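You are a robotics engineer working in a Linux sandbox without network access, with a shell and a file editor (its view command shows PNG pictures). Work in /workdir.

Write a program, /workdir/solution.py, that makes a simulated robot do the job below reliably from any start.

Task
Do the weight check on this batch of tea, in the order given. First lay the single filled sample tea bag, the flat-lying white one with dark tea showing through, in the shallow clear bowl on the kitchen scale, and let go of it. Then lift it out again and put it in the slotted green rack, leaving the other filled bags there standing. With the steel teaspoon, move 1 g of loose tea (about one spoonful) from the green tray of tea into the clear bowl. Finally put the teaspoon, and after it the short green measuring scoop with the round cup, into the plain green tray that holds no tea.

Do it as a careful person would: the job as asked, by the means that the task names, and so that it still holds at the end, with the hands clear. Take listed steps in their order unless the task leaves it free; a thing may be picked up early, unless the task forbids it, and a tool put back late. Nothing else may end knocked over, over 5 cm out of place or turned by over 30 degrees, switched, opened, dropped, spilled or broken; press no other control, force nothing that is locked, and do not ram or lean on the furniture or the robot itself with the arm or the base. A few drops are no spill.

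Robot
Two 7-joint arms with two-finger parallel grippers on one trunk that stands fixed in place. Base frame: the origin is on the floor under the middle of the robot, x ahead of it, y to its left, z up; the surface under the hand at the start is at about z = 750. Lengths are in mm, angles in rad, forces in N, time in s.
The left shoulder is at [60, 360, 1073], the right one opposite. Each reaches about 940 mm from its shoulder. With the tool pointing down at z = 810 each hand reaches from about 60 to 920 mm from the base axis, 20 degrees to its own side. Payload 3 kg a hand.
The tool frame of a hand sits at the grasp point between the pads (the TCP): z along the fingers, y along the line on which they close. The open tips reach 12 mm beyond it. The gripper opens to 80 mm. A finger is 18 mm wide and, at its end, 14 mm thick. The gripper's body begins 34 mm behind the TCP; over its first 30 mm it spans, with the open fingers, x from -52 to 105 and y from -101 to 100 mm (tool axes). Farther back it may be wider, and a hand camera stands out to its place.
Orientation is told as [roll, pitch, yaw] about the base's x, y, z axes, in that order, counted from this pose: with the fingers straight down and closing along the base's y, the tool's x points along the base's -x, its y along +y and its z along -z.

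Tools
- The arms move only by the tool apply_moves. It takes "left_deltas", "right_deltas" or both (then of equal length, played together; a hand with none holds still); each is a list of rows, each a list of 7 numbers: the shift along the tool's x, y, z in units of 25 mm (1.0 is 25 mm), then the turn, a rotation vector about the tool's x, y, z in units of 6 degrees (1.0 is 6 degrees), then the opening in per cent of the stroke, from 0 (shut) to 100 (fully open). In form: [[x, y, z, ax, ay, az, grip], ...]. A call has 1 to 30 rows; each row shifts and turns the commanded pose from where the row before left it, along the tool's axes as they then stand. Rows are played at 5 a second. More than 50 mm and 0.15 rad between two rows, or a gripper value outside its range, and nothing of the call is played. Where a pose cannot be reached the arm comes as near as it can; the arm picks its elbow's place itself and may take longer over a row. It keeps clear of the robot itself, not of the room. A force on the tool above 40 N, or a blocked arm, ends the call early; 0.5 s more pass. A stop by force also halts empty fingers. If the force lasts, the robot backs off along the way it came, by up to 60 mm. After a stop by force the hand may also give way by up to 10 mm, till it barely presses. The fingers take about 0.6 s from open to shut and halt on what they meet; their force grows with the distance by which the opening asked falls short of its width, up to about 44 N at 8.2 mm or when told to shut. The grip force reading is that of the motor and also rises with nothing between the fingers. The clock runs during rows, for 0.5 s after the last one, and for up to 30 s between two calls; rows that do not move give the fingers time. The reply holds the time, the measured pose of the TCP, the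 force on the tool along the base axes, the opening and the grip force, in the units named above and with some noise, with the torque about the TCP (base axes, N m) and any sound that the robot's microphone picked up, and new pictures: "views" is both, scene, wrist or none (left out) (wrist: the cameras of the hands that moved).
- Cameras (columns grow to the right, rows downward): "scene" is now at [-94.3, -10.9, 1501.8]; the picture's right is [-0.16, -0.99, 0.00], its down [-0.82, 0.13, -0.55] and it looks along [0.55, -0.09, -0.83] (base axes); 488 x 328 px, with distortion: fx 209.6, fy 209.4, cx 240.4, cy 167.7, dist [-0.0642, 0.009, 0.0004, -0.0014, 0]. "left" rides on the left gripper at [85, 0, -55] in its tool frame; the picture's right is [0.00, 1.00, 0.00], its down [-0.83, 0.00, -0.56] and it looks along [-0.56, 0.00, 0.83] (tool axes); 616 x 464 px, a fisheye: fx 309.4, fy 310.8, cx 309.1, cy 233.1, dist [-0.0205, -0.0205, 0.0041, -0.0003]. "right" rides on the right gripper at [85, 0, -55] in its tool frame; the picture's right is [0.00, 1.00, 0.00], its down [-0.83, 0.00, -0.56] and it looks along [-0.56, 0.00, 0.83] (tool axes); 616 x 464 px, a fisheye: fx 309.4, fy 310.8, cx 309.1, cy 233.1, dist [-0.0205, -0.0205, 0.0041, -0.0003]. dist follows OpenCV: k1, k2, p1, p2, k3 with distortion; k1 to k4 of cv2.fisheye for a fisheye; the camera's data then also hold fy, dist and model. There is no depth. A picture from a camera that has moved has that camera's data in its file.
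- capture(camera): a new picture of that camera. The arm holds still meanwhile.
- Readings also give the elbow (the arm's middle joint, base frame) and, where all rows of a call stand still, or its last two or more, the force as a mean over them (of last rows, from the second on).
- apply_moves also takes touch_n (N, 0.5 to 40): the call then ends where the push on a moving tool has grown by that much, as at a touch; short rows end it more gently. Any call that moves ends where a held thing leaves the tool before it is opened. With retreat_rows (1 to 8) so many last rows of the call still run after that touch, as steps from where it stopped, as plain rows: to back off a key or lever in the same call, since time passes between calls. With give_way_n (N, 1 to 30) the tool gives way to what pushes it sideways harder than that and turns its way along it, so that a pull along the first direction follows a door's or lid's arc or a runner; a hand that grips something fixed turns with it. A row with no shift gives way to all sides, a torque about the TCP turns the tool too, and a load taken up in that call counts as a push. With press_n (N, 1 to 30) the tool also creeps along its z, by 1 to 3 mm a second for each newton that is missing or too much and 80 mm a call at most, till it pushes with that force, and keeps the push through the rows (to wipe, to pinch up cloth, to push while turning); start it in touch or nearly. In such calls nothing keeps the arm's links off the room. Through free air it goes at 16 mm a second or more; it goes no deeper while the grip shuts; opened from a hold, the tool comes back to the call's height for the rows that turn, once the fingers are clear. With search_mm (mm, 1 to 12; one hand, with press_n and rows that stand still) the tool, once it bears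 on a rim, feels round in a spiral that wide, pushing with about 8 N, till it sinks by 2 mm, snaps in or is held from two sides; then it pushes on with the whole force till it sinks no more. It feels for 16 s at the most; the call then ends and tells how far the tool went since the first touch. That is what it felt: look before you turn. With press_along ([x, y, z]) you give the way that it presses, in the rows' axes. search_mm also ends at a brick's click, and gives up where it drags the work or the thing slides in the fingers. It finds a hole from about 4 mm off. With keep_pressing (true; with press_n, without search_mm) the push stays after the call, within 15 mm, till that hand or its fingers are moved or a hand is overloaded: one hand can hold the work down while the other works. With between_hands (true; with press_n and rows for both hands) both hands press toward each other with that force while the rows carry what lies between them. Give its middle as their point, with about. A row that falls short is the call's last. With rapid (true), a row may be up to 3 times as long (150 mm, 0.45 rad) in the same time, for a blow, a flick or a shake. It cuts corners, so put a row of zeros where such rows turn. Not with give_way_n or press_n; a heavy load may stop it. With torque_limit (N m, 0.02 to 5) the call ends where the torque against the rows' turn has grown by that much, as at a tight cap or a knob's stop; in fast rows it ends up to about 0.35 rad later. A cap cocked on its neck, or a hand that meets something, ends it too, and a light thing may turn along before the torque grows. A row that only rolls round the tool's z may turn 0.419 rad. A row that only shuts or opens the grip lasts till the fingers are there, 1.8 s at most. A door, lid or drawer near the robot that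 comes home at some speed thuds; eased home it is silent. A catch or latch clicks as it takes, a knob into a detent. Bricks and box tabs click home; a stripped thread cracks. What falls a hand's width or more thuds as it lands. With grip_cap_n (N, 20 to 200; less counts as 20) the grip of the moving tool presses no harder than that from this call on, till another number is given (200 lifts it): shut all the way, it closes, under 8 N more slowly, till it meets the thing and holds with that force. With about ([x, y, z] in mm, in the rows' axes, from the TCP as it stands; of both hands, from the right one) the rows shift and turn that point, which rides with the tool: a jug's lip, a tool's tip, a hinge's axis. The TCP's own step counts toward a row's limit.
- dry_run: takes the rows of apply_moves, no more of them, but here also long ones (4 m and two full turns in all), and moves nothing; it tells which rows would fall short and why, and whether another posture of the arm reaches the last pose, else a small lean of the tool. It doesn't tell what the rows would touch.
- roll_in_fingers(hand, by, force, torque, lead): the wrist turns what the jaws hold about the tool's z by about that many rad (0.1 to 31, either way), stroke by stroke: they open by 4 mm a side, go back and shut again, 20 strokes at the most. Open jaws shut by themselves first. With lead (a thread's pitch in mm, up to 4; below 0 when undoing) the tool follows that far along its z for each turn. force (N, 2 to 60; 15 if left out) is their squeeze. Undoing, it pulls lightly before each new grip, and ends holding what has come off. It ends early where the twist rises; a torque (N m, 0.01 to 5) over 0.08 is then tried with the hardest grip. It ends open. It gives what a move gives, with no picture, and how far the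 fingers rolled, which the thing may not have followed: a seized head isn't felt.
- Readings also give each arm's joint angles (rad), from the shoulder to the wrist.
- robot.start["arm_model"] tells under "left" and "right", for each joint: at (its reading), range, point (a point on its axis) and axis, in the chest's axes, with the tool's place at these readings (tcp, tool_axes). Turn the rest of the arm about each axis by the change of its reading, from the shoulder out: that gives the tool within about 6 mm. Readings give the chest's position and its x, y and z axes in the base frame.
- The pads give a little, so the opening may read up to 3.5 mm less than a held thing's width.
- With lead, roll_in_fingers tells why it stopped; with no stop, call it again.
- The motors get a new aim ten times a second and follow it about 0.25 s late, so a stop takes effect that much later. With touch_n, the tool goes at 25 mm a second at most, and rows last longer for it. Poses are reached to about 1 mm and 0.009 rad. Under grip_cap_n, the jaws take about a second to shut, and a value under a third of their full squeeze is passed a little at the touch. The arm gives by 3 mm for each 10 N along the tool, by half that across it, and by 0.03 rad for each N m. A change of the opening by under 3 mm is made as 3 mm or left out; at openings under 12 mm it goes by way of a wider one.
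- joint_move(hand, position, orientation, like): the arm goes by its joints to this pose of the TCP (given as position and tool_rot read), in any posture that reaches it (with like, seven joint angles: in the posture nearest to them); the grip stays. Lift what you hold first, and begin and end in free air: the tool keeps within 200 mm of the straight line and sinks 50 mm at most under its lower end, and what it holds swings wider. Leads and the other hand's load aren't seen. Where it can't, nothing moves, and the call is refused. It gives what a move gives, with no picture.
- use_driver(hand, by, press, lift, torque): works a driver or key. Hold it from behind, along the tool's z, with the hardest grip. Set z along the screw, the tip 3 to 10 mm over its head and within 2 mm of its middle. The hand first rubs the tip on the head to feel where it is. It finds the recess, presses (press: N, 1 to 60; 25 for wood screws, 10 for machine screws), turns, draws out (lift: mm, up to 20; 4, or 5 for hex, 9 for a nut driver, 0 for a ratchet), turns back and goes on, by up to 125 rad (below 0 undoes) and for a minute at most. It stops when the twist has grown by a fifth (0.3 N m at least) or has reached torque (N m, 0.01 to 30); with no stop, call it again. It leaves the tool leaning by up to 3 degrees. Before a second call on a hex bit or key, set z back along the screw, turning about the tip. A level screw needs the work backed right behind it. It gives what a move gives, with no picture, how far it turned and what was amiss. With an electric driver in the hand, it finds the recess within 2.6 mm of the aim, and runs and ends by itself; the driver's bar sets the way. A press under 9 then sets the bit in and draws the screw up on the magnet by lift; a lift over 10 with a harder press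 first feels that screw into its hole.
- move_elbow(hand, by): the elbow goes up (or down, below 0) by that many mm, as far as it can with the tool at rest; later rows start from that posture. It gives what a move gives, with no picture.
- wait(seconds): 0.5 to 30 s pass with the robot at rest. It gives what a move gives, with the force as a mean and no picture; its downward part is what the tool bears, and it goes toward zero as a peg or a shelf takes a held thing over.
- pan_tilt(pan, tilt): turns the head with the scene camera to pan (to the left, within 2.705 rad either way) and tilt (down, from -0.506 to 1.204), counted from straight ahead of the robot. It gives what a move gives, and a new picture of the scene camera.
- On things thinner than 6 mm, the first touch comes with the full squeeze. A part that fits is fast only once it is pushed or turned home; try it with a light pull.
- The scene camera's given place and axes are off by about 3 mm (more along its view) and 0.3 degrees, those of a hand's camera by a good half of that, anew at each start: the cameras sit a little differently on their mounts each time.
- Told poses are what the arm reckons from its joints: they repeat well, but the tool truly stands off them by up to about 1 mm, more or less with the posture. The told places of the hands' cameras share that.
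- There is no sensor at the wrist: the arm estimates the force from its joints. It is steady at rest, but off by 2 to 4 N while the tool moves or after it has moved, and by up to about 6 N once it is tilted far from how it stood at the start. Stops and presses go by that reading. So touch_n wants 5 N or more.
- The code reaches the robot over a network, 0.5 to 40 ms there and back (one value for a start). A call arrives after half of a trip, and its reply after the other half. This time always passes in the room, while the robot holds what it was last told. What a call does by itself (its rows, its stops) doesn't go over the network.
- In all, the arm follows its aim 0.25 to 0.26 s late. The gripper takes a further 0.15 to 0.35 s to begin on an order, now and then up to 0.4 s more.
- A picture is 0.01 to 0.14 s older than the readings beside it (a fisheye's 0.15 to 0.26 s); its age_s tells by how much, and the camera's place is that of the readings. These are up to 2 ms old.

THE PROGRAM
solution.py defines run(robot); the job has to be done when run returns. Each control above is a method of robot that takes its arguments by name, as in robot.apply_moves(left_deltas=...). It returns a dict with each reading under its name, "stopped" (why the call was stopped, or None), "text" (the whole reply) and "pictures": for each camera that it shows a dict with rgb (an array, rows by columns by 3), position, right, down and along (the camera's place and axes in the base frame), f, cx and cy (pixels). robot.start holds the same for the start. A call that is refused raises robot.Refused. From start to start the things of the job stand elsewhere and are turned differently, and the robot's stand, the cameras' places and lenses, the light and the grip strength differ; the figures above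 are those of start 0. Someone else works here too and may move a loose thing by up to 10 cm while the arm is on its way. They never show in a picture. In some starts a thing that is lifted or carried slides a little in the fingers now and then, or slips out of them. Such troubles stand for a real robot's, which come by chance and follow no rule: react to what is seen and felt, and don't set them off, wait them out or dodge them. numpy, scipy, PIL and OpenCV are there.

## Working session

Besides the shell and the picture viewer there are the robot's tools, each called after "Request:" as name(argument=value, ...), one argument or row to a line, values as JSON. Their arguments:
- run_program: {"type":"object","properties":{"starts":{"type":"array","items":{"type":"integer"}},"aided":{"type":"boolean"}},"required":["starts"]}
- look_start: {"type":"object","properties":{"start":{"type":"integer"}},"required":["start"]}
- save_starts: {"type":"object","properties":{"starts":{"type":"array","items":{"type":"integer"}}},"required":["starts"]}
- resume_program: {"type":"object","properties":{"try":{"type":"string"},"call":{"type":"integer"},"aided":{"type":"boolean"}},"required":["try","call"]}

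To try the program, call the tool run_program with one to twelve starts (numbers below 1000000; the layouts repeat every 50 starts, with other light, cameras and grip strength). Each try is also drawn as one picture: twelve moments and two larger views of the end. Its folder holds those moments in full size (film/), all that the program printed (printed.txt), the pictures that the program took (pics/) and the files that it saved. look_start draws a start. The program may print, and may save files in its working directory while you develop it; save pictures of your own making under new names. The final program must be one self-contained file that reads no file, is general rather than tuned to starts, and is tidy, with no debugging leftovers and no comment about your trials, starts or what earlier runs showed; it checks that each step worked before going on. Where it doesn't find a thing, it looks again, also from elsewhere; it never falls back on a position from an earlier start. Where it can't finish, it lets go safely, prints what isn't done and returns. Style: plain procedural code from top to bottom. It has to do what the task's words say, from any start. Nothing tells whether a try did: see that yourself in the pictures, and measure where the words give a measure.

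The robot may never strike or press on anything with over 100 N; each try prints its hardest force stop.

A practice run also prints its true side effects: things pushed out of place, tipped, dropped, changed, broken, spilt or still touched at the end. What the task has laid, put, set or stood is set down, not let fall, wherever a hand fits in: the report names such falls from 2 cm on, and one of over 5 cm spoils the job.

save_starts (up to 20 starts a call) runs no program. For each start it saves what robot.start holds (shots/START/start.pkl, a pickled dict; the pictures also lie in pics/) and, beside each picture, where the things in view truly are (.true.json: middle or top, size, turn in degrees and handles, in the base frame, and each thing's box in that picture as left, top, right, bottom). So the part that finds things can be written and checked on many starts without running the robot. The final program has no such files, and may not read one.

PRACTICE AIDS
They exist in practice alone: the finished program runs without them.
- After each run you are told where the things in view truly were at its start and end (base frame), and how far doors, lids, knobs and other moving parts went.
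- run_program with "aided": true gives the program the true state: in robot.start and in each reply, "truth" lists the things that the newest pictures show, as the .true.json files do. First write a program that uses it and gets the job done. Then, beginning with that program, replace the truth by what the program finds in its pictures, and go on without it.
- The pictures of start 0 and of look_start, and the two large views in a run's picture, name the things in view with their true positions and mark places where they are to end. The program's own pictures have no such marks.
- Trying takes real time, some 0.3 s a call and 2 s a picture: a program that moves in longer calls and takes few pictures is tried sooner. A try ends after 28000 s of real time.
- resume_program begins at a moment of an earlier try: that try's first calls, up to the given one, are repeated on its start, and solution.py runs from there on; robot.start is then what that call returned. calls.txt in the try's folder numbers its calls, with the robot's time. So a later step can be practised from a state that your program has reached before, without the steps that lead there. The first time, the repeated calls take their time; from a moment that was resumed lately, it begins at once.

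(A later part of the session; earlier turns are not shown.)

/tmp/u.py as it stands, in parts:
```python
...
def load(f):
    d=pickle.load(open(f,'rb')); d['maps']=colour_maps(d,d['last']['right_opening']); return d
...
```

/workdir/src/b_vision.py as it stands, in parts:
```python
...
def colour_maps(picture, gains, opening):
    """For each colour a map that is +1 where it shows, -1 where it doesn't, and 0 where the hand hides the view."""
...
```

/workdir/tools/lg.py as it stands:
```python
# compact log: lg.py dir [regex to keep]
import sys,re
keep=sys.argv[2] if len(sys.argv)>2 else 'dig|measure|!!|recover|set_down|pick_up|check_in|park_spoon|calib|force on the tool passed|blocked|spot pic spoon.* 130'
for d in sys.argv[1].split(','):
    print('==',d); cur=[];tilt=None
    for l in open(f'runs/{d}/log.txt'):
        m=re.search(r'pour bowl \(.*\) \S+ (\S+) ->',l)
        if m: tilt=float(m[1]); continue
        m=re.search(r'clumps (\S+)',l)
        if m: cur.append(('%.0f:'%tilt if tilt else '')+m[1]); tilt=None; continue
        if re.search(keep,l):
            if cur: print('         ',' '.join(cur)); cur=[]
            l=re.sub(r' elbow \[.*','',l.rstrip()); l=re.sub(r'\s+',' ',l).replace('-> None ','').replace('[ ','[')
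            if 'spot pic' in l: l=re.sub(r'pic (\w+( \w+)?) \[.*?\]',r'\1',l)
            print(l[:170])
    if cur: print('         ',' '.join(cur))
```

Request:
run_program(
  starts=[106,101,107,108,109,110,111,112,113,114,115,116],
  aided=true,
)

```text
start 106: the program ran to its end; ended at 423 s after 266 calls; force stops 0; side effects: none; picture: runs/038_start106/film.png
truly, at the start (base frame, mm): sample tea bag middle [540.0, 67.0, 757.0], turned -90.0 degrees; weighing bowl middle [679.0, -314.0, 801.0], turned -90.0 degrees; slotted rack middle [751.0, 265.0, 781.0], turned -90.0 degrees; teaspoon middle [469.0, -72.0, 757.0], turned 98.0 degrees; tea tray middle [752.0, -130.0, 780.0], turned -88.0 degrees; bright green tray middle [741.0, 36.0, 780.0], turned -87.0 degrees; measuring scoop middle [476.0, -275.0, 763.0], turned -108.0 degrees; filled tea bag middle [653.0, 173.0, 825.0], turned -89.0 degrees; filled tea bag middle [673.0, 174.0, 825.0], turned -90.0 degrees; filled tea bag middle [690.0, 173.0, 824.0], turned -89.0 degrees; filled tea bag middle [707.0, 172.0, 826.0], turned -90.0 degrees; filled tea bag middle [660.0, 250.0, 825.0], turned -89.0 degrees; filled tea bag middle [728.0, 173.0, 825.0], turned -91.0 degrees; filled tea bag middle [677.0, 249.0, 826.0], turned -91.0 degrees; filled tea bag middle [697.0, 249.0, 824.0], turned -89.0 degrees; filled tea bag middle [745.0, 173.0, 825.0], turned -90.0 degrees
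truly, at the end (base frame, mm): sample tea bag middle [591.0, 217.0, 781.0]; weighing bowl middle [680.0, -314.0, 801.0], turned -90.0 degrees; slotted rack middle [751.0, 265.0, 781.0], turned -90.0 degrees; teaspoon middle [766.0, 13.0, 761.0], turned 3.0 degrees; tea tray middle [752.0, -130.0, 780.0], turned -88.0 degrees; bright green tray middle [741.0, 36.0, 780.0], turned -87.0 degrees; measuring scoop middle [665.0, 19.0, 767.0], turned -122.0 degrees; tare button middle [589.0, -301.0, 772.0], slid to -0.0 (shut 0.0, open 2.0); power button middle [595.0, -281.0, 772.0], slid to -0.0 (shut 0.0, open 2.0); kitchen scale middle [656.0, -308.0, 766.0], turned -105.0 degrees; empty tea bag middle [626.0, -452.0, 756.0]; empty tea bag middle [627.0, -456.0, 758.0]; empty tea bag middle [637.0, -466.0, 757.0]; pink basket middle [697.0, -462.0, 786.0], turned -91.0 degrees; empty tea bag middle [716.0, -465.0, 797.0]; bag bundle middle [745.0, -464.0, 798.0], turned -91.0 degrees
truly, parts that move: power button slides from 0 (shut) to 2 (open) mm: -0 at the start, -0 to -0 on the way, -0 at the end; tare button slides from 0 (shut) to 2 (open) mm: -0 at the start, -0 to -0 on the way, -0 at the end
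tea in the bowl: about 0.86 g
done

start 101: the program ran to its end; ended at 388 s after 244 calls; force stops 0; side effects: none; picture: runs/038_start101/film.png
truly, at the start (base frame, mm): sample tea bag middle [590.0, 117.0, 757.0], turned -90.0 degrees; weighing bowl middle [729.0, -264.0, 801.0], turned -90.0 degrees; slotted rack middle [801.0, 315.0, 781.0], turned -90.0 degrees; teaspoon middle [552.0, -93.0, 757.0], turned -28.0 degrees; tea tray middle [802.0, -80.0, 780.0], turned -88.0 degrees; bright green tray middle [791.0, 86.0, 780.0], turned -87.0 degrees; measuring scoop middle [542.0, -209.0, 763.0], turned -22.0 degrees; power button middle [645.0, -231.0, 772.0], slid to -0.0 (shut 0.0, open 2.0); filled tea bag middle [703.0, 223.0, 825.0], turned -89.0 degrees; filled tea bag middle [723.0, 224.0, 825.0], turned -90.0 degrees; filled tea bag middle [710.0, 300.0, 825.0], turned -89.0 degrees; filled tea bag middle [740.0, 223.0, 824.0], turned -89.0 degrees; kitchen scale middle [706.0, -258.0, 766.0], turned -105.0 degrees; filled tea bag middle [727.0, 299.0, 826.0], turned -91.0 degrees; filled tea bag middle [757.0, 222.0, 826.0], turned -90.0 degrees; filled tea bag middle [747.0, 299.0, 824.0], turned -89.0 degrees
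truly, at the end (base frame, mm): sample tea bag middle [629.0, 262.0, 783.0]; weighing bowl middle [729.0, -264.0, 801.0], turned -90.0 degrees; slotted rack middle [801.0, 315.0, 781.0], turned -90.0 degrees; teaspoon middle [787.0, 59.0, 761.0], turned 2.0 degrees; tea tray middle [802.0, -80.0, 780.0], turned -88.0 degrees; bright green tray middle [791.0, 86.0, 780.0], turned -87.0 degrees; measuring scoop middle [724.0, 91.0, 767.0], turned 32.0 degrees; power button middle [645.0, -231.0, 772.0], slid to -0.0 (shut 0.0, open 2.0); empty tea bag middle [676.0, -402.0, 756.0]; empty tea bag middle [677.0, -406.0, 758.0]; kitchen scale middle [706.0, -258.0, 766.0], turned -105.0 degrees; empty tea bag middle [687.0, -416.0, 757.0]; pink basket middle [747.0, -412.0, 786.0], turned -91.0 degrees; empty tea bag middle [766.0, -415.0, 797.0]; bag bundle middle [795.0, -414.0, 798.0], turned -91.0 degrees; filled tea bag middle [717.0, 374.0, 826.0], turned -89.0 degrees
truly, parts that move: power button slides from 0 (shut) to 2 (open) mm: -0 at the start, -0 to -0 on the way, -0 at the end; tare button slides from 0 (shut) to 2 (open) mm: -0 at the start, -0 to -0 on the way, -0 at the end
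tea in the bowl: about 0.81 g
done

start 107: the program ran to its end; ended at 427 s after 276 calls; force stops 0; side effects: none; picture: runs/038_start107/film.png
truly, at the start (base frame, mm): sample tea bag middle [490.0, 67.0, 757.0], turned -90.0 degrees; weighing bowl middle [629.0, -314.0, 801.0], turned -90.0 degrees; slotted rack middle [701.0, 265.0, 781.0], turned -90.0 degrees; teaspoon middle [504.0, -53.0, 757.0], turned 88.0 degrees; tea tray middle [702.0, -130.0, 780.0], turned -88.0 degrees; bright green tray middle [691.0, 36.0, 780.0], turned -87.0 degrees; measuring scoop middle [451.0, -335.0, 763.0], turned 69.0 degrees; filled tea bag middle [665.0, 247.0, 825.0], turned -89.0 degrees; filled tea bag middle [647.0, 249.0, 824.0], turned -89.0 degrees; filled tea bag middle [682.0, 249.0, 826.0], turned -90.0 degrees; filled tea bag middle [627.0, 249.0, 826.0], turned -91.0 degrees; filled tea bag middle [657.0, 172.0, 826.0], turned -90.0 degrees; filled tea bag middle [705.0, 249.0, 826.0], turned -89.0 degrees; filled tea bag middle [640.0, 173.0, 824.0], turned -89.0 degrees; filled tea bag middle [610.0, 250.0, 825.0], turned -89.0 degrees; filled tea bag middle [678.0, 173.0, 825.0], turned -91.0 degrees
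truly, at the end (base frame, mm): sample tea bag middle [548.0, 216.0, 781.0]; weighing bowl middle [629.0, -314.0, 801.0], turned -90.0 degrees; slotted rack middle [701.0, 266.0, 781.0], turned -90.0 degrees; teaspoon middle [720.0, 14.0, 761.0], turned 3.0 degrees; tea tray middle [702.0, -130.0, 780.0], turned -88.0 degrees; bright green tray middle [691.0, 36.0, 780.0], turned -87.0 degrees; measuring scoop middle [627.0, 35.0, 767.0], turned 3.0 degrees; tare button middle [539.0, -301.0, 772.0], slid to -0.0 (shut 0.0, open 2.0); power button middle [545.0, -281.0, 772.0], slid to -0.0 (shut 0.0, open 2.0); kitchen scale middle [606.0, -308.0, 766.0], turned -105.0 degrees; empty tea bag middle [577.0, -456.0, 758.0]; empty tea bag middle [587.0, -466.0, 757.0]; empty tea bag middle [666.0, -465.0, 797.0]; pink basket middle [647.0, -462.0, 786.0], turned -91.0 degrees; bag bundle middle [695.0, -464.0, 798.0], turned -91.0 degrees; filled tea bag middle [617.0, 324.0, 826.0], turned -89.0 degrees
truly, parts that move: power button slides from 0 (shut) to 2 (open) mm: -0 at the start, -0 to -0 on the way, -0 at the end; tare button slides from 0 (shut) to 2 (open) mm: -0 at the start, -0 to -0 on the way, -0 at the end
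tea in the bowl: about 0.98 g
done

start 108: the program ran to its end; ended at 556 s after 350 calls; force stops 0; side effects: none; picture: runs/038_start108/film.png
truly, at the start (base frame, mm): sample tea bag middle [540.0, 67.0, 757.0], turned -90.0 degrees; weighing bowl middle [679.0, -314.0, 801.0], turned -90.0 degrees; slotted rack middle [751.0, 265.0, 781.0], turned -90.0 degrees; teaspoon middle [510.0, -243.0, 757.0], turned 92.0 degrees; tea tray middle [752.0, -130.0, 780.0], turned -89.0 degrees; bright green tray middle [741.0, 36.0, 780.0], turned -87.0 degrees; measuring scoop middle [485.0, -387.0, 763.0], turned -99.0 degrees; tare button middle [589.0, -301.0, 772.0], slid to -0.0 (shut 0.0, open 2.0); power button middle [595.0, -281.0, 772.0], slid to -0.0 (shut 0.0, open 2.0); filled tea bag middle [653.0, 173.0, 825.0], turned -89.0 degrees; filled tea bag middle [673.0, 173.0, 825.0], turned -90.0 degrees; filled tea bag middle [690.0, 173.0, 824.0], turned -89.0 degrees; empty tea bag middle [627.0, -457.0, 758.0]; empty tea bag middle [626.0, -452.0, 756.0]; empty tea bag middle [617.0, -458.0, 754.0]; filled tea bag middle [707.0, 172.0, 826.0], turned -90.0 degrees
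truly, at the end (base frame, mm): sample tea bag middle [589.0, 216.0, 781.0]; weighing bowl middle [679.0, -314.0, 801.0], turned -90.0 degrees; slotted rack middle [751.0, 265.0, 781.0], turned -90.0 degrees; teaspoon middle [770.0, 12.0, 761.0], turned 3.0 degrees; tea tray middle [752.0, -130.0, 780.0], turned -89.0 degrees; bright green tray middle [741.0, 36.0, 780.0], turned -87.0 degrees; measuring scoop middle [663.0, 32.0, 767.0], turned -172.0 degrees; tare button middle [589.0, -301.0, 772.0], slid to -0.0 (shut 0.0, open 2.0); power button middle [595.0, -281.0, 772.0], slid to -0.0 (shut 0.0, open 2.0); kitchen scale middle [656.0, -308.0, 766.0], turned -105.0 degrees; empty tea bag middle [626.0, -452.0, 756.0]; empty tea bag middle [627.0, -457.0, 758.0]; empty tea bag middle [637.0, -466.0, 757.0]; pink basket middle [697.0, -463.0, 786.0], turned -91.0 degrees; empty tea bag middle [716.0, -466.0, 797.0]; bag bundle middle [745.0, -464.0, 798.0], turned -91.0 degrees
truly, parts that move: tare button slides from 0 (shut) to 2 (open) mm: -0 at the start, -0 to -0 on the way, -0 at the end; power button slides from 0 (shut) to 2 (open) mm: -0 at the start, -0 to -0 on the way, -0 at the end
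tea in the bowl: about 0.98 g
done

start 109: the program ran to its end; ended at 532 s after 356 calls; force stops 0; side effects: none; picture: runs/038_start109/film.png
truly, at the start (base frame, mm): sample tea bag middle [540.0, 67.0, 757.0], turned -90.0 degrees; weighing bowl middle [679.0, -314.0, 801.0], turned -90.0 degrees; slotted rack middle [751.0, 265.0, 781.0], turned -90.0 degrees; teaspoon middle [465.0, -55.0, 757.0], turned -98.0 degrees; tea tray middle [752.0, -130.0, 780.0], turned -89.0 degrees; bright green tray middle [741.0, 36.0, 780.0], turned -87.0 degrees; measuring scoop middle [482.0, -243.0, 763.0], turned -68.0 degrees; filled tea bag middle [660.0, 249.0, 825.0], turned -89.0 degrees; filled tea bag middle [677.0, 248.0, 826.0], turned -91.0 degrees; filled tea bag middle [653.0, 173.0, 825.0], turned -89.0 degrees; filled tea bag middle [673.0, 173.0, 825.0], turned -90.0 degrees; filled tea bag middle [698.0, 249.0, 824.0], turned -89.0 degrees; filled tea bag middle [690.0, 173.0, 824.0], turned -89.0 degrees; filled tea bag middle [715.0, 247.0, 825.0], turned -89.0 degrees; filled tea bag middle [707.0, 172.0, 826.0], turned -90.0 degrees; filled tea bag middle [667.0, 324.0, 826.0], turned -89.0 degrees
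truly, at the end (base frame, mm): sample tea bag middle [589.0, 225.0, 782.0]; weighing bowl middle [679.0, -314.0, 801.0], turned -90.0 degrees; slotted rack middle [751.0, 265.0, 781.0], turned -90.0 degrees; teaspoon middle [771.0, 12.0, 761.0], turned 3.0 degrees; tea tray middle [752.0, -130.0, 780.0], turned -89.0 degrees; bright green tray middle [741.0, 36.0, 780.0], turned -87.0 degrees; measuring scoop middle [660.0, 24.0, 767.0], turned -123.0 degrees; tare button middle [589.0, -301.0, 772.0], slid to -0.0 (shut 0.0, open 2.0); power button middle [595.0, -281.0, 772.0], slid to -0.0 (shut 0.0, open 2.0); kitchen scale middle [656.0, -308.0, 766.0], turned -105.0 degrees; empty tea bag middle [617.0, -458.0, 754.0]; empty tea bag middle [626.0, -452.0, 756.0]; empty tea bag middle [627.0, -457.0, 758.0]; empty tea bag middle [637.0, -466.0, 757.0]; pink basket middle [697.0, -463.0, 786.0], turned -91.0 degrees; empty tea bag middle [716.0, -466.0, 797.0]
truly, parts that move: tare button slides from 0 (shut) to 2 (open) mm: -0 at the start, -0 to -0 on the way, -0 at the end; power button slides from 0 (shut) to 2 (open) mm: -0 at the start, -0 to -0 on the way, -0 at the end
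lay_bag_in_bowl: the bag cannot be made out
lay_bag_in_bowl: the bag cannot be made out
put_bag_in_rack: stopped in row 5 (right hand): the held thing left the tool; the commanded pose is now the measured one
tea in the bowl: about 0.93 g
done

start 110: the program ran to its end; ended at 446 s after 271 calls; force stops 0; side effects: none; picture: runs/038_start110/film.png
truly, at the start (base frame, mm): sample tea bag middle [490.0, 117.0, 757.0], turned -90.0 degrees; weighing bowl middle [629.0, -264.0, 801.0], turned -90.0 degrees; slotted rack middle [701.0, 315.0, 781.0], turned -90.0 degrees; teaspoon middle [422.0, -78.0, 757.0], turned -85.0 degrees; tea tray middle [702.0, -80.0, 780.0], turned -88.0 degrees; bright green tray middle [691.0, 86.0, 780.0], turned -87.0 degrees; measuring scoop middle [431.0, -358.0, 763.0], turned -151.0 degrees; filled tea bag middle [603.0, 223.0, 825.0], turned -89.0 degrees; filled tea bag middle [623.0, 224.0, 825.0], turned -90.0 degrees; filled tea bag middle [640.0, 223.0, 824.0], turned -89.0 degrees; filled tea bag middle [657.0, 222.0, 826.0], turned -90.0 degrees; filled tea bag middle [678.0, 223.0, 825.0], turned -91.0 degrees; filled tea bag middle [610.0, 300.0, 825.0], turned -89.0 degrees; filled tea bag middle [627.0, 299.0, 826.0], turned -91.0 degrees; filled tea bag middle [695.0, 223.0, 825.0], turned -90.0 degrees; filled tea bag middle [647.0, 299.0, 824.0], turned -89.0 degrees
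truly, at the end (base frame, mm): sample tea bag middle [533.0, 271.0, 781.0]; weighing bowl middle [630.0, -264.0, 801.0], turned -91.0 degrees; slotted rack middle [701.0, 315.0, 781.0], turned -90.0 degrees; teaspoon middle [720.0, 61.0, 761.0], turned 2.0 degrees; tea tray middle [702.0, -80.0, 780.0], turned -88.0 degrees; bright green tray middle [691.0, 86.0, 780.0], turned -87.0 degrees; measuring scoop middle [606.0, 93.0, 767.0], turned 76.0 degrees; tare button middle [539.0, -251.0, 772.0], slid to -0.0 (shut 0.0, open 2.0); power button middle [545.0, -231.0, 772.0], slid to -0.0 (shut 0.0, open 2.0); kitchen scale middle [606.0, -258.0, 766.0], turned -105.0 degrees; empty tea bag middle [576.0, -402.0, 756.0]; empty tea bag middle [577.0, -406.0, 758.0]; empty tea bag middle [587.0, -416.0, 757.0]; empty tea bag middle [666.0, -415.0, 797.0]; pink basket middle [647.0, -412.0, 786.0], turned -91.0 degrees; bag bundle middle [695.0, -414.0, 798.0], turned -91.0 degrees
truly, parts that move: tare button slides from 0 (shut) to 2 (open) mm: -0 at the start, -0 to -0 on the way, -0 at the end; power button slides from 0 (shut) to 2 (open) mm: -0 at the start, -0 to -0 on the way, -0 at the end
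tea in the bowl: about 0.81 g
done

start 111: the program ran to its end; ended at 397 s after 243 calls; force stops 0; side effects: none; picture: runs/038_start111/film.png
truly, at the start (base frame, mm): sample tea bag middle [490.0, 67.0, 757.0], turned -90.0 degrees; weighing bowl middle [629.0, -314.0, 801.0], turned -90.0 degrees; slotted rack middle [701.0, 265.0, 781.0], turned -90.0 degrees; teaspoon middle [454.0, -58.0, 757.0], turned -48.0 degrees; tea tray middle [702.0, -130.0, 780.0], turned -89.0 degrees; bright green tray middle [691.0, 36.0, 780.0], turned -87.0 degrees; measuring scoop middle [447.0, -302.0, 763.0], turned -103.0 degrees; filled tea bag middle [603.0, 173.0, 825.0], turned -89.0 degrees; filled tea bag middle [623.0, 173.0, 825.0], turned -90.0 degrees; tare button middle [539.0, -301.0, 772.0], slid to -0.0 (shut 0.0, open 2.0); filled tea bag middle [640.0, 173.0, 824.0], turned -89.0 degrees; power button middle [545.0, -281.0, 772.0], slid to -0.0 (shut 0.0, open 2.0); filled tea bag middle [657.0, 172.0, 826.0], turned -90.0 degrees; filled tea bag middle [610.0, 249.0, 825.0], turned -89.0 degrees; filled tea bag middle [627.0, 249.0, 826.0], turned -91.0 degrees; filled tea bag middle [678.0, 173.0, 825.0], turned -91.0 degrees
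truly, at the end (base frame, mm): sample tea bag middle [535.0, 224.0, 781.0]; weighing bowl middle [629.0, -315.0, 801.0], turned -90.0 degrees; slotted rack middle [701.0, 265.0, 781.0], turned -90.0 degrees; teaspoon middle [720.0, 10.0, 761.0], turned 4.0 degrees; tea tray middle [702.0, -130.0, 780.0], turned -89.0 degrees; bright green tray middle [692.0, 36.0, 780.0], turned -87.0 degrees; measuring scoop middle [630.0, 37.0, 767.0], turned 3.0 degrees; tare button middle [539.0, -301.0, 772.0], slid to -0.0 (shut 0.0, open 2.0); power button middle [545.0, -281.0, 772.0], slid to -0.0 (shut 0.0, open 2.0); kitchen scale middle [606.0, -308.0, 766.0], turned -105.0 degrees; empty tea bag middle [577.0, -457.0, 758.0]; empty tea bag middle [587.0, -466.0, 757.0]; empty tea bag middle [666.0, -466.0, 797.0]; pink basket middle [647.0, -463.0, 786.0], turned -91.0 degrees; bag bundle middle [695.0, -464.0, 798.0], turned -91.0 degrees; filled tea bag middle [617.0, 324.0, 826.0], turned -89.0 degrees
truly, parts that move: tare button slides from 0 (shut) to 2 (open) mm: -0 at the start, -0 to -0 on the way, -0 at the end; power button slides from 0 (shut) to 2 (open) mm: -0 at the start, -0 to -0 on the way, -0 at the end
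tea in the bowl: about 1.01 g
done

start 112: the program ran to its end; ended at 707 s after 450 calls; force stops 0; side effects: none; picture: runs/038_start112/film.png
truly, at the start (base frame, mm): sample tea bag middle [590.0, 67.0, 757.0], turned -90.0 degrees; weighing bowl middle [729.0, -314.0, 801.0], turned -90.0 degrees; slotted rack middle [801.0, 265.0, 781.0], turned -90.0 degrees; teaspoon middle [582.0, -112.0, 757.0], turned -76.0 degrees; tea tray middle [802.0, -130.0, 780.0], turned -89.0 degrees; bright green tray middle [791.0, 36.0, 780.0], turned -87.0 degrees; measuring scoop middle [541.0, -480.0, 763.0], turned 101.0 degrees; filled tea bag middle [703.0, 173.0, 825.0], turned -89.0 degrees; filled tea bag middle [723.0, 173.0, 825.0], turned -90.0 degrees; filled tea bag middle [710.0, 249.0, 825.0], turned -89.0 degrees; tare button middle [639.0, -301.0, 772.0], slid to -0.0 (shut 0.0, open 2.0); power button middle [645.0, -281.0, 772.0], slid to -0.0 (shut 0.0, open 2.0); filled tea bag middle [740.0, 173.0, 824.0], turned -89.0 degrees; filled tea bag middle [727.0, 248.0, 826.0], turned -91.0 degrees; filled tea bag middle [757.0, 172.0, 826.0], turned -90.0 degrees; filled tea bag middle [748.0, 249.0, 824.0], turned -89.0 degrees
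truly, at the end (base frame, mm): sample tea bag middle [641.0, 205.0, 782.0]; weighing bowl middle [729.0, -314.0, 801.0], turned -90.0 degrees; slotted rack middle [801.0, 265.0, 781.0], turned -90.0 degrees; teaspoon middle [790.0, 12.0, 761.0], turned 3.0 degrees; tea tray middle [802.0, -130.0, 780.0], turned -89.0 degrees; bright green tray middle [791.0, 36.0, 780.0], turned -87.0 degrees; measuring scoop middle [704.0, 36.0, 767.0], turned 162.0 degrees; tare button middle [639.0, -301.0, 772.0], slid to -0.0 (shut 0.0, open 2.0); power button middle [645.0, -281.0, 772.0], slid to -0.0 (shut 0.0, open 2.0); kitchen scale middle [706.0, -308.0, 766.0], turned -105.0 degrees; empty tea bag middle [677.0, -457.0, 758.0]; empty tea bag middle [687.0, -466.0, 757.0]; pink basket middle [747.0, -463.0, 786.0], turned -91.0 degrees; empty tea bag middle [766.0, -466.0, 797.0]; bag bundle middle [795.0, -464.0, 798.0], turned -91.0 degrees
truly, parts that move: tare button slides from 0 (shut) to 2 (open) mm: -0 at the start, -0 to -0 on the way, -0 at the end; power button slides from 0 (shut) to 2 (open) mm: -0 at the start, -0 to -0 on the way, -0 at the end
dose_tea: the spoon does not sit well in the fingers
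tea in the bowl: about 0.89 g
done

start 113: the program ran to its end; ended at 337 s after 216 calls; force stops 0; side effects: none; picture: runs/038_start113/film.png
truly, at the start (base frame, mm): sample tea bag middle [590.0, 67.0, 757.0], turned -90.0 degrees; weighing bowl middle [729.0, -314.0, 801.0], turned -90.0 degrees; slotted rack middle [801.0, 265.0, 781.0], turned -90.0 degrees; teaspoon middle [522.0, -157.0, 757.0], turned -83.0 degrees; tea tray middle [802.0, -130.0, 780.0], turned -88.0 degrees; bright green tray middle [791.0, 36.0, 780.0], turned -87.0 degrees; measuring scoop middle [537.0, -387.0, 763.0], turned 89.0 degrees; filled tea bag middle [703.0, 173.0, 825.0], turned -89.0 degrees; filled tea bag middle [723.0, 174.0, 825.0], turned -90.0 degrees; filled tea bag middle [740.0, 173.0, 824.0], turned -89.0 degrees; filled tea bag middle [757.0, 172.0, 826.0], turned -90.0 degrees; filled tea bag middle [710.0, 250.0, 825.0], turned -89.0 degrees; filled tea bag middle [727.0, 249.0, 826.0], turned -91.0 degrees; filled tea bag middle [778.0, 173.0, 825.0], turned -91.0 degrees; filled tea bag middle [747.0, 249.0, 824.0], turned -89.0 degrees; filled tea bag middle [795.0, 173.0, 825.0], turned -90.0 degrees
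truly, at the end (base frame, mm): sample tea bag middle [642.0, 203.0, 782.0]; weighing bowl middle [729.0, -314.0, 801.0], turned -90.0 degrees; slotted rack middle [801.0, 265.0, 781.0], turned -90.0 degrees; teaspoon middle [790.0, 11.0, 761.0], turned 2.0 degrees; tea tray middle [802.0, -130.0, 780.0], turned -88.0 degrees; bright green tray middle [791.0, 36.0, 780.0], turned -87.0 degrees; measuring scoop middle [714.0, 30.0, 767.0], turned -15.0 degrees; tare button middle [639.0, -301.0, 772.0], slid to -0.0 (shut 0.0, open 2.0); power button middle [645.0, -281.0, 772.0], slid to -0.0 (shut 0.0, open 2.0); kitchen scale middle [706.0, -308.0, 766.0], turned -105.0 degrees; empty tea bag middle [676.0, -452.0, 756.0]; empty tea bag middle [677.0, -456.0, 758.0]; empty tea bag middle [687.0, -466.0, 757.0]; pink basket middle [747.0, -462.0, 786.0], turned -91.0 degrees; empty tea bag middle [766.0, -465.0, 797.0]; bag bundle middle [795.0, -464.0, 798.0], turned -91.0 degrees
truly, parts that move: tare button slides from 0 (shut) to 2 (open) mm: -0 at the start, -0 to -0 on the way, -0 at the end; power button slides from 0 (shut) to 2 (open) mm: -0 at the start, -0 to -0 on the way, -0 at the end
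tea in the bowl: about 1.09 g
done

start 114: the program ran to its end; ended at 511 s after 320 calls; force stops 0; side effects: none; picture: runs/038_start114/film.png
truly, at the start (base frame, mm): sample tea bag middle [490.0, 117.0, 757.0], turned -90.0 degrees; weighing bowl middle [629.0, -264.0, 801.0], turned -90.0 degrees; slotted rack middle [701.0, 315.0, 781.0], turned -90.0 degrees; teaspoon middle [450.0, -13.0, 757.0], turned 143.0 degrees; tea tray middle [702.0, -80.0, 780.0], turned -89.0 degrees; bright green tray middle [691.0, 86.0, 780.0], turned -87.0 degrees; measuring scoop middle [446.0, -210.0, 763.0], turned 175.0 degrees; filled tea bag middle [603.0, 223.0, 825.0], turned -89.0 degrees; filled tea bag middle [623.0, 223.0, 825.0], turned -90.0 degrees; filled tea bag middle [610.0, 299.0, 825.0], turned -89.0 degrees; filled tea bag middle [640.0, 223.0, 824.0], turned -89.0 degrees; filled tea bag middle [627.0, 299.0, 826.0], turned -91.0 degrees; filled tea bag middle [657.0, 222.0, 826.0], turned -90.0 degrees; filled tea bag middle [648.0, 299.0, 824.0], turned -89.0 degrees; filled tea bag middle [678.0, 223.0, 825.0], turned -91.0 degrees; filled tea bag middle [665.0, 297.0, 825.0], turned -89.0 degrees
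truly, at the end (base frame, mm): sample tea bag middle [543.0, 267.0, 781.0]; weighing bowl middle [629.0, -264.0, 801.0], turned -90.0 degrees; slotted rack middle [701.0, 315.0, 781.0], turned -90.0 degrees; teaspoon middle [722.0, 62.0, 761.0], turned 3.0 degrees; tea tray middle [702.0, -80.0, 780.0], turned -89.0 degrees; bright green tray middle [691.0, 86.0, 780.0], turned -87.0 degrees; measuring scoop middle [608.0, 73.0, 767.0], turned -124.0 degrees; tare button middle [539.0, -251.0, 772.0], slid to -0.0 (shut 0.0, open 2.0); power button middle [545.0, -231.0, 772.0], slid to -0.0 (shut 0.0, open 2.0); kitchen scale middle [606.0, -258.0, 766.0], turned -105.0 degrees; empty tea bag middle [576.0, -402.0, 756.0]; empty tea bag middle [577.0, -407.0, 758.0]; empty tea bag middle [587.0, -416.0, 757.0]; empty tea bag middle [666.0, -416.0, 797.0]; pink basket middle [647.0, -413.0, 786.0], turned -91.0 degrees; bag bundle middle [695.0, -414.0, 798.0], turned -91.0 degrees
truly, parts that move: tare button slides from 0 (shut) to 2 (open) mm: -0 at the start, -0 to -0 on the way, -0 at the end; power button slides from 0 (shut) to 2 (open) mm: -0 at the start, -0 to -0 on the way, -0 at the end
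tea in the bowl: about 0.89 g
done

start 115: the program ran to its end; ended at 592 s after 372 calls; force stops 0; side effects: none; picture: runs/038_start115/film.png
truly, at the start (base frame, mm): sample tea bag middle [540.0, 17.0, 757.0], turned -90.0 degrees; weighing bowl middle [679.0, -364.0, 801.0], turned -90.0 degrees; slotted rack middle [751.0, 215.0, 781.0], turned -90.0 degrees; teaspoon middle [486.0, -220.0, 757.0], turned 58.0 degrees; tea tray middle [752.0, -180.0, 780.0], turned -88.0 degrees; bright green tray middle [741.0, -14.0, 780.0], turned -87.0 degrees; measuring scoop middle [478.0, -410.0, 763.0], turned -48.0 degrees; filled tea bag middle [653.0, 123.0, 825.0], turned -89.0 degrees; filled tea bag middle [673.0, 124.0, 825.0], turned -90.0 degrees; filled tea bag middle [660.0, 200.0, 825.0], turned -89.0 degrees; filled tea bag middle [690.0, 123.0, 824.0], turned -89.0 degrees; filled tea bag middle [677.0, 199.0, 826.0], turned -91.0 degrees; filled tea bag middle [707.0, 122.0, 826.0], turned -90.0 degrees; filled tea bag middle [697.0, 199.0, 824.0], turned -89.0 degrees; filled tea bag middle [715.0, 197.0, 825.0], turned -89.0 degrees; filled tea bag middle [728.0, 123.0, 825.0], turned -91.0 degrees
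truly, at the end (base frame, mm): sample tea bag middle [584.0, 183.0, 782.0]; weighing bowl middle [679.0, -364.0, 801.0], turned -90.0 degrees; slotted rack middle [751.0, 215.0, 781.0], turned -90.0 degrees; teaspoon middle [770.0, -38.0, 761.0], turned 3.0 degrees; tea tray middle [752.0, -180.0, 780.0], turned -88.0 degrees; bright green tray middle [742.0, -14.0, 780.0], turned -87.0 degrees; measuring scoop middle [674.0, -7.0, 767.0], turned 66.0 degrees; power button middle [595.0, -331.0, 772.0], slid to -0.0 (shut 0.0, open 2.0); tare button middle [589.0, -351.0, 772.0], slid to -0.0 (shut 0.0, open 2.0); kitchen scale middle [656.0, -358.0, 766.0], turned -105.0 degrees; empty tea bag middle [627.0, -506.0, 758.0]; empty tea bag middle [637.0, -516.0, 757.0]; pink basket middle [697.0, -512.0, 786.0], turned -91.0 degrees; empty tea bag middle [716.0, -515.0, 797.0]; bag bundle middle [745.0, -514.0, 798.0], turned -91.0 degrees; filled tea bag middle [667.0, 274.0, 826.0], turned -89.0 degrees
truly, parts that move: tare button slides from 0 (shut) to 2 (open) mm: -0 at the start, -0 to -0 on the way, -0 at the end; power button slides from 0 (shut) to 2 (open) mm: -0 at the start, -0 to -0 on the way, -0 at the end
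dose_tea: stopped in row 8 (right hand): the held thing left the tool; the commanded pose is now the measured one
tea in the bowl: about 0.92 g
done

start 116: the program ran to its end; ended at 405 s after 250 calls; force stops 0; side effects: none; picture: runs/038_start116/film.png
truly, at the start (base frame, mm): sample tea bag middle [490.0, 67.0, 757.0], turned -90.0 degrees; weighing bowl middle [629.0, -314.0, 801.0], turned -90.0 degrees; slotted rack middle [701.0, 265.0, 781.0], turned -90.0 degrees; teaspoon middle [444.0, -133.0, 757.0], turned -173.0 degrees; tea tray middle [702.0, -130.0, 780.0], turned -89.0 degrees; bright green tray middle [691.0, 36.0, 780.0], turned -87.0 degrees; measuring scoop middle [450.0, -332.0, 763.0], turned -90.0 degrees; tare button middle [539.0, -301.0, 772.0], slid to -0.0 (shut 0.0, open 2.0); power button middle [545.0, -281.0, 772.0], slid to -0.0 (shut 0.0, open 2.0); kitchen scale middle [606.0, -308.0, 766.0], turned -105.0 degrees; filled tea bag middle [678.0, 173.0, 825.0], turned -91.0 degrees; filled tea bag middle [657.0, 172.0, 826.0], turned -90.0 degrees; filled tea bag middle [695.0, 173.0, 825.0], turned -90.0 degrees; filled tea bag middle [640.0, 173.0, 824.0], turned -89.0 degrees; filled tea bag middle [717.0, 173.0, 824.0], turned -91.0 degrees; empty tea bag middle [576.0, -452.0, 756.0]
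truly, at the end (base frame, mm): sample tea bag middle [533.0, 222.0, 781.0]; weighing bowl middle [629.0, -315.0, 801.0], turned -90.0 degrees; slotted rack middle [701.0, 265.0, 781.0], turned -90.0 degrees; teaspoon middle [721.0, 11.0, 761.0], turned 3.0 degrees; tea tray middle [702.0, -130.0, 780.0], turned -89.0 degrees; bright green tray middle [691.0, 36.0, 780.0], turned -87.0 degrees; measuring scoop middle [629.0, 34.0, 767.0], turned 3.0 degrees; tare button middle [539.0, -301.0, 772.0], slid to -0.0 (shut 0.0, open 2.0); power button middle [545.0, -281.0, 772.0], slid to -0.0 (shut 0.0, open 2.0); kitchen scale middle [606.0, -308.0, 766.0], turned -105.0 degrees; empty tea bag middle [576.0, -452.0, 756.0]; empty tea bag middle [577.0, -457.0, 758.0]; empty tea bag middle [587.0, -466.0, 757.0]; empty tea bag middle [666.0, -466.0, 797.0]; pink basket middle [647.0, -463.0, 786.0], turned -91.0 degrees; bag bundle middle [695.0, -464.0, 798.0], turned -91.0 degrees
truly, parts that move: tare button slides from 0 (shut) to 2 (open) mm: -0 at the start, -0 to -0 on the way, -0 at the end; power button slides from 0 (shut) to 2 (open) mm: -0 at the start, -0 to -0 on the way, -0 at the end
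tea in the bowl: about 0.96 g
done
```

```bash
cd /workdir; python3 tools/lg.py 038_start109 'spot pic bag|pick_up bag|set_down|!!|survey' | head -40 | cut -c1-130; python3 tools/lg.py 038_start112,038_start115 'measure|pick_up spoon|!!|dig|upturned' | cut -c1-150
```

```text
== 038_start109
 15.1 survey (tea tray plain tray rack basket bowl bag spoon scoop) {'tea tray': [753.0, -129.0, 750.0, 2.0], 'plain tray': [741.0
 64.1 spot bag 130 -> ([653. -352.9 785. -100.8] 0.26) p9 err [113. -419.9 79.2] tilt 93
 66.6 spot bag 130 -> ([718.5 -337.1 785. -25.7] 0.16) p10 err [178.5 -404.1 154.3] tilt 93
 69.0 spot bag 130 -> ([652.1 -344.9 785. -117.6] 0.12) p11 err [112.1 -411.9 62.4] tilt 93
 71.3 spot bag 130 -> ([625. -317.3 793. -49.9] -0.26) p12 err [85. -384.3 130.1] tilt 93
 85.0 survey ['bag'] {'tea tray': [753.0, -129.0, 750.0, 2.0], 'plain tray': [741.0, 37.0, 750.0, 3.0], 'rack': [587.0, 266.0, 750
 101.1 spot bag 130 -> ([652.3 -350.7 785. -115.9] 0.11) p19 err [112.3 -417.7 64.1] tilt 93
 103.5 spot bag 130 -> ([730.9 -307.2 785. -28.8] 0.12) p20 err [190.9 -374.2 151.2] tilt 93
 106.0 spot bag 130 -> ([656. -350.7 785. -109.3] 0.22) p21 err [116. -417.7 70.7] tilt 93
 108.5 spot bag 130 -> ([707.1 -347.3 785. -34.8] 0.25) p22 err [167.1 -414.3 145.2] tilt 93
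 113.4 spot bag 130 -> ([656.9 -343.3 785. -116. ] -0.01) p24 err [116.9 -410.3 64. ] tilt 93
 129.8 survey ['bag'] {'tea tray': [753.0, -129.0, 750.0, 2.0], 'plain tray': [741.0, 37.0, 750.0, 3.0], 'rack': [587.0, 266.0, 75
 140.9 spot bag 130 -> ([539.3 67. 750. 179.4] 0.34) p30 err [-0.7 0. -0.6] tilt 93
 145.2 spot bag 120 -> ([539.7 67.9 750. 178.3] 0.27) p31 err [-0.3 0.9 -1.7] tilt 93
 158.2 pick_up bag .. hand [509.5 67.7 826.8 28.9 -10.2 -0.1] open 4.8 f 3
 170.4 set_down [656.9 -293.2 806. -15. -10. 0. ] hand [656.3 -293.5 850.6 -15. -10.1 0. ] open 31.6 f 0
 172.8 spot bag 130 -> ([677.3 -312.5 785. 133.9] 0.48) p33 err [-4.7 -2.5 -136.1] tilt None
 175.4 spot bag 130 -> ([677.7 -311.9 785. 135.2] 0.48) p34 err [-4.3 -1.9 -134.8] tilt None
 187.7 spot bag 130 -> ([675.2 -313.8 785. 132.7] 0.47) p37 err [-6.8 -3.8 -137.3] tilt None
 191.3 spot bag 120 -> ([674.4 -314.7 785. 135.8] 0.37) p38 err [-7.6 -4.7 -134.2] tilt None
 203.5 pick_up bag .. !! Mishap('stopped in row 5 (right hand): the held thing left the tool; the commanded pose is now the measur
 218.7 spot bag 130 -> ([690.5 -322.4 785. 133.5] 0.46) p41 err [-2.5 -0.4 -136.5] tilt None
 222.2 spot bag 120 -> ([686.1 -327.3 785. 131.6] 0.41) p42 err [-6.9 -5.3 -138.4] tilt None
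 234.9 pick_up bag .. hand [673.2 -308.9 862.6 42.5 -0.1 -0.1] open 2.0 f 21
 249.6 set_down [583.8 240.4 798.1 0.4 -10. 0. ] hand [584.1 240.7 842.8 0.4 -10. 0.3] open 31.6 f 0
 251.4 spot bag 130 -> ([589.5 224.7 776. 81.9] 0.29) p44 err [0.5 -0.3 171.9] tilt None
 254.0 spot bag 130 -> ([589.9 225.7 776. 81.9] 0.30) p45 err [0.9 0.7 171.9] tilt None
          0.0 24:0.8 36:0.8 41:1.8 46:4.2 50:5.5 53:5.5 57:7.2 60:7.2 62:8.2 21:9.4 30:11.0
 479.0 set_down [757.5 11.4 784.7 183.1 10.1 0. ] hand [757.3 10.4 829. 183.4 9.7 0. ] open 18.0 f 0
 523.4 set_down [665.8 32.8 781. 57.3 0. 0. ] hand [665. 32.3 825.2 57.5 0. -0.2] open 59.8 f 0
== 038_start112
 163.1 lies_upturned -> False 0.75 0.37 tilt 0
 177.6 pick_up spoon .. hand [584.2 -123.9 826.6 104.5 -0.4 -10.2] open 4.4 f 34
 199.1 lies_upturned -> False 0.68 0.18 tilt 13
 213.6 pick_up spoon .. hand [553.9 -95.4 826. 180.1 20. -0.4] open 2.2 f 34
 230.6 lies_upturned -> False 0.66 0.15 tilt 13
 245.5 pick_up spoon .. hand [554.7 -96.4 825.7 157.1 20.2 -0.2] open 2.2 f 34
 263.0 lies_upturned -> False 0.75 0.37 tilt 18
 277.7 pick_up spoon .. hand [552.4 -96.4 825.3 151.9 19.8 0. ] open 2.0 f 34
 296.6 lies_upturned -> False 0.64 0.34 tilt 13
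 316.4 pick_up spoon .. hand [553.5 -99.3 825.6 208.3 19.9 -0.2] open 1.7 f 34
 334.5 lies_upturned -> False 0.71 0.25 tilt 13
 349.5 pick_up spoon .. hand [552.6 -102.6 825.8 164.8 20. -0.4] open 2.2 f 35
 378.5 lies_upturned -> False 0.76 0.36 tilt 18
 393.1 pick_up spoon .. hand [553.5 -99.3 825.3 151.8 19.9 0.6] open 1.6 f 34
 411.4 lies_upturned -> False 0.83 0.48 tilt 5
 431.3 pick_up spoon .. hand [552.7 -94.2 825.6 200.8 20. -0.1] open 5.9 f 34
 433.1 measure_spoon -> [-0.2 0.3 4.3] p51 truetilt 5 mytilt 0.2 open 5.9
          0.0
 446.4 dig 0 81 -> None
          24:0.0 36:0.8 42:1.5 47:2.5 52:2.5 56:5.0 60:5.0 62:7.5
 548.7 measure_spoon -> [3.2 0.4 0.9] p61 truetilt 3 mytilt 0.1 open 5.9
 558.0 dig -30 71 -> None
          21:8.1 30:7.4 33:8.2 36:9.0 39:10.0 42:9.4 45:10.7
 640.7 measure_spoon -> [5.2 0.6 0. ] p69 truetilt 3 mytilt 0.4 open 5.9
== 038_start115
 172.1 lies_upturned -> False 0.90 0.40 tilt 0
 193.4 pick_up spoon .. !! Mishap('stopped in row 8 (right hand): the held thing left the tool; the commanded pose is now the measured one')
 218.7 lies_upturned -> False 0.76 0.38 tilt 13
 240.1 pick_up spoon .. hand [508.8 -238.1 825.7 239.2 19.9 -0.2] open 5.9 f 34
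 244.1 measure_spoon -> [-0.2 0.6 -13.8] p33 truetilt 13 mytilt 0.7 open 5.9
 264.0 lies_upturned -> False 0.64 0.18 tilt 13
 279.0 pick_up spoon .. hand [502.7 -143.9 827.8 179.1 19.9 5.9] open 5.6 f 34
 281.4 measure_spoon -> [0.6 4. 10.5] p37 truetilt 8 mytilt 3.8 open 5.6
          0.0
 296.0 dig 0 81 -> None
          24:0.0 36:0.0 42:0.0 48:2.3 53:2.4 58:3.3 62:7.4 62:7.3
 407.6 measure_spoon -> [2. 9.1 -5.7] p47 truetilt 4 mytilt 5.0 open 5.9
 416.9 dig -30 71 -> None
          21:7.4 30:8.1 33:9.0 36:8.8 39:8.8 42:9.0 45:8.8 48:11.0
 523.4 measure_spoon -> [2.5 13.4 -7.7] p56 truetilt 3 mytilt 4.0 open 5.9
```

```bash
cd /workdir && python3 tools/lg.py $(ls runs | grep -E "^(038|035|024)" | tr '\n' ',' | sed 's/,$//') ' dig ' | grep -v "dig" | tr -s ' ' | tr '\n' '|' | sed 's/|==/\n/g' | cut -c1-230
```

```text
== 024_start50| 0.0| 24:0.6 36:4.0 40:6.5 42:6.6 45:7.5 47:7.5 50:7.4 52:13.9
 024_start51| 0.0| 24:0.9 36:0.8 41:1.9 46:1.8 51:3.9 55:6.8 58:6.9 60:8.0 62:8.1| 20:8.1 28:8.1 36:8.0 38:10.8
 024_start52| 0.0| 24:0.0 36:2.2 41:2.2 46:2.1 51:3.2 55:3.3 59:10.9
 024_start53| 0.0| 24:0.0 36:2.2 41:2.1 46:4.1 50:4.1 54:4.1 58:7.2 60:9.6 62:9.6
 024_start54| 0.0| 24:0.0 36:1.0 42:1.0 47:4.9 51:4.8 54:7.1 57:8.1 59:8.2 61:8.1 62:8.1| 20:8.1 28:8.1 36:8.1 38:8.0 40:8.1 42:8.5 44:8.5 46:9.5 48:9.6 50:9.5 52:9.6 54:9.6 56:9.4 58:11.4
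 024_start55| 0.0| 24:0.0 36:2.0 41:2.0 46:1.9 51:4.0 55:4.0 59:7.4 61:7.4 62:7.4| 20:8.4 28:8.5 36:8.4 38:8.4 40:8.4 42:8.3 44:8.6 46:10.2 48:10.0 50:9.9 52:10.1 54:10.1 56:10.1 58:10.1 60:9.9 62:10.1
 024_start56| 0.0| 24:0.9 36:4.2 39:5.0 43:5.2 46:5.1 50:5.2 53:5.2 57:5.2 60:5.2 62:9.7
 024_start57| 0.0| 24:1.9 35:2.0 40:1.9 45:4.6 49:5.5 52:5.4 55:6.6 58:6.6 61:6.5 62:9.4| 20:10.0 28:10.9
 024_start59| 0.0| 24:1.5 35:2.5 40:3.7 44:10.6
 024_start62| 0.0| 24:0.0 36:1.6 41:2.3 46:2.4 51:3.4 55:3.2 60:5.3 62:7.3| 20:7.2 29:7.3 37:7.3 39:7.3 42:7.4 44:8.3 46:8.1 48:8.1 50:8.2 52:8.2 54:8.7 56:8.8 58:8.8 60:8.8 62:8.8 62:8.8| 20:8.8 28:10.6
 024_start63| 0.0| 24:1.2 35:1.2 41:4.1 45:4.0 49:7.3 51:7.2 53:10.3 55:10.3 57:10.3 59:10.4
 024_start65| 0.0| 24:0.9 36:0.9 41:0.9 47:2.7 51:2.7 56:2.7 60:2.8 62:5.6| 21:5.6 30:5.6 34:5.5 37:6.4 40:6.4 42:6.4 45:6.5 48:8.2 50:10.7
 035_start100| 0.0| 24:4.7 34:6.7 37:6.6 40:6.8 43:6.7 46:6.7 49:13.8
 035_start101
 035_start102| 0.0| 24:0.0 36:0.0 42:0.0 48:0.9 54:4.1 57:4.1 61:5.1 62:4.9| 22:6.7 31:6.7 34:6.6 37:6.7 40:7.4 43:7.5 46:7.4 49:7.4 52:7.4 55:7.4 58:8.5 61:10.1 62:10.2
 035_start103| 0.0| 24:0.0 36:0.0 42:1.0 47:2.3 52:2.4 57:6.6 60:6.6 62:6.6| 21:6.6 30:8.0 33:8.0 36:8.0 39:7.8 42:9.8 45:9.9 48:9.7 51:9.8 54:10.3 57:12.9
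 035_start104| 0.0| 24:0.0 36:2.9 41:4.0 45:5.4 48:5.4 51:14.2
 035_start105| 0.0| 24:4.0 34:4.8 38:4.8 41:5.7 44:8.5 47:9.4 50:9.4 53:12.5
 035_start106
 035_start12
 035_start58| 0.0| 24:2.9 35:2.9 39:3.0 44:4.4 47:5.2 51:7.7 54:8.8 57:13.1
 035_start68| 0.0| 24:0.0 36:0.0 42:0.0 48:6.0 51:8.0 54:8.1 57:8.0 60:9.6 62:9.5| 21:10.3 30:10.3 33:10.4
 035_start69| 0.0| 24:1.9 35:2.0 40:2.0 45:2.0 50:9.7 53:9.7 56:9.6 59:9.7 62:9.7
 035_start9| 0.0| 24:0.0 36:0.0 42:1.8 47:1.7 52:1.8 57:2.8 62:8.2 62:8.2| 21:9.1 30:9.2 33:9.2 36:9.3 39:9.9 42:10.2 45:10.1 48:11.0
 038_start101| 0.0| 24:0.0 36:0.0 42:5.7 45:5.7 48:5.6 51:8.0 54:9.9 57:9.8 60:9.8 62:9.6
 038_start106| 0.0| 24:0.9 36:2.0 41:3.0 45:3.0 50:2.9 54:10.2 57:10.1 60:10.4 62:10.2
 038_start107| 0.0| 24:0.7 36:0.6 41:0.6 47:2.5 52:3.5 56:11.7
 038_start108| 0.0| 24:1.8 35:6.2 38:6.4 41:6.4 44:6.4 47:7.3 50:7.3 53:8.7 56:8.5 59:8.7 62:11.6
 038_start109| 0.0| 24:0.8 36:0.8 41:1.8 46:4.2 50:5.5 53:5.5 57:7.2 60:7.2 62:8.2| 21:9.4 30:11.0
 038_start110| 0.0| 24:3.0 34:3.2 39:3.1 43:3.2 48:4.3 52:5.2 55:5.1 58:8.7 61:8.5 62:9.6
 038_start111| 0.0| 24:0.0 36:1.1 41:3.0 46:3.7 50:3.6 54:3.6 58:5.0 62:10.0 62:12.0
 038_start112| 0.0| 24:0.0 36:0.8 42:1.5 47:2.5 52:2.5 56:5.0 60:5.0 62:7.5| 21:8.1 30:7.4 33:8.2 36:9.0 39:10.0 42:9.4 45:10.7
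 038_start113| 0.0| 24:2.2 35:2.1 40:2.2 45:2.1 50:2.1 55:13.0
 038_start114| 0.0| 24:0.0 36:0.7 42:0.8 47:3.9 51:4.8 55:4.7 58:4.8 62:4.8| 22:6.5 31:6.6 34:6.5 37:6.5 40:6.6 43:7.7 46:8.7 49:10.6
 038_start115| 0.0| 24:0.0 36:0.0 42:0.0 48:2.3 53:2.4 58:3.3 62:7.4 62:7.3| 21:7.4 30:8.1 33:9.0 36:8.8 39:8.8 42:9.0 45:8.8 48:11.0
 038_start116| 0.0| 24:1.1 35:3.3 40:6.5 43:6.5 46:6.6 49:9.3 52:9.3 55:10.0 58:11.4|
```

```bash
cd /workdir && cat > /tmp/m.py <<'EOF'
import sys,pickle,glob,numpy as np
exec(''.join(open(f).read() for f in sorted(glob.glob('/workdir/src/[a-f]_*.py'))))
rows=[]
for f in sys.argv[2:]:
    p=pickle.load(open(f,'rb')); M=colour_maps(p,p.get('gains',np.ones(3)),p['last']['right_opening']); print(p.get('gains'))
    rows.append(np.hstack([p['rgb'][...,::-1]]+[cv2.cvtColor(np.clip(127+M[k]*127,0,255).astype(np.uint8),cv2.COLOR_GRAY2BGR) for k in sys.argv[1].split(',')]))
cv2.imwrite('view/a.png',cv2.resize(np.vstack(rows),None,fx=0.6,fy=0.6,interpolation=cv2.INTER_AREA))
EOF
cp /tmp/m.py tools/m.py; python3 tools/m.py grey,dim runs/038_start109/p009*.pkl runs/038_start109/p033*.pkl
```

```text
[0.98360656 1.         0.96875   ]
[0.98360656 1.         0.96875   ]
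```

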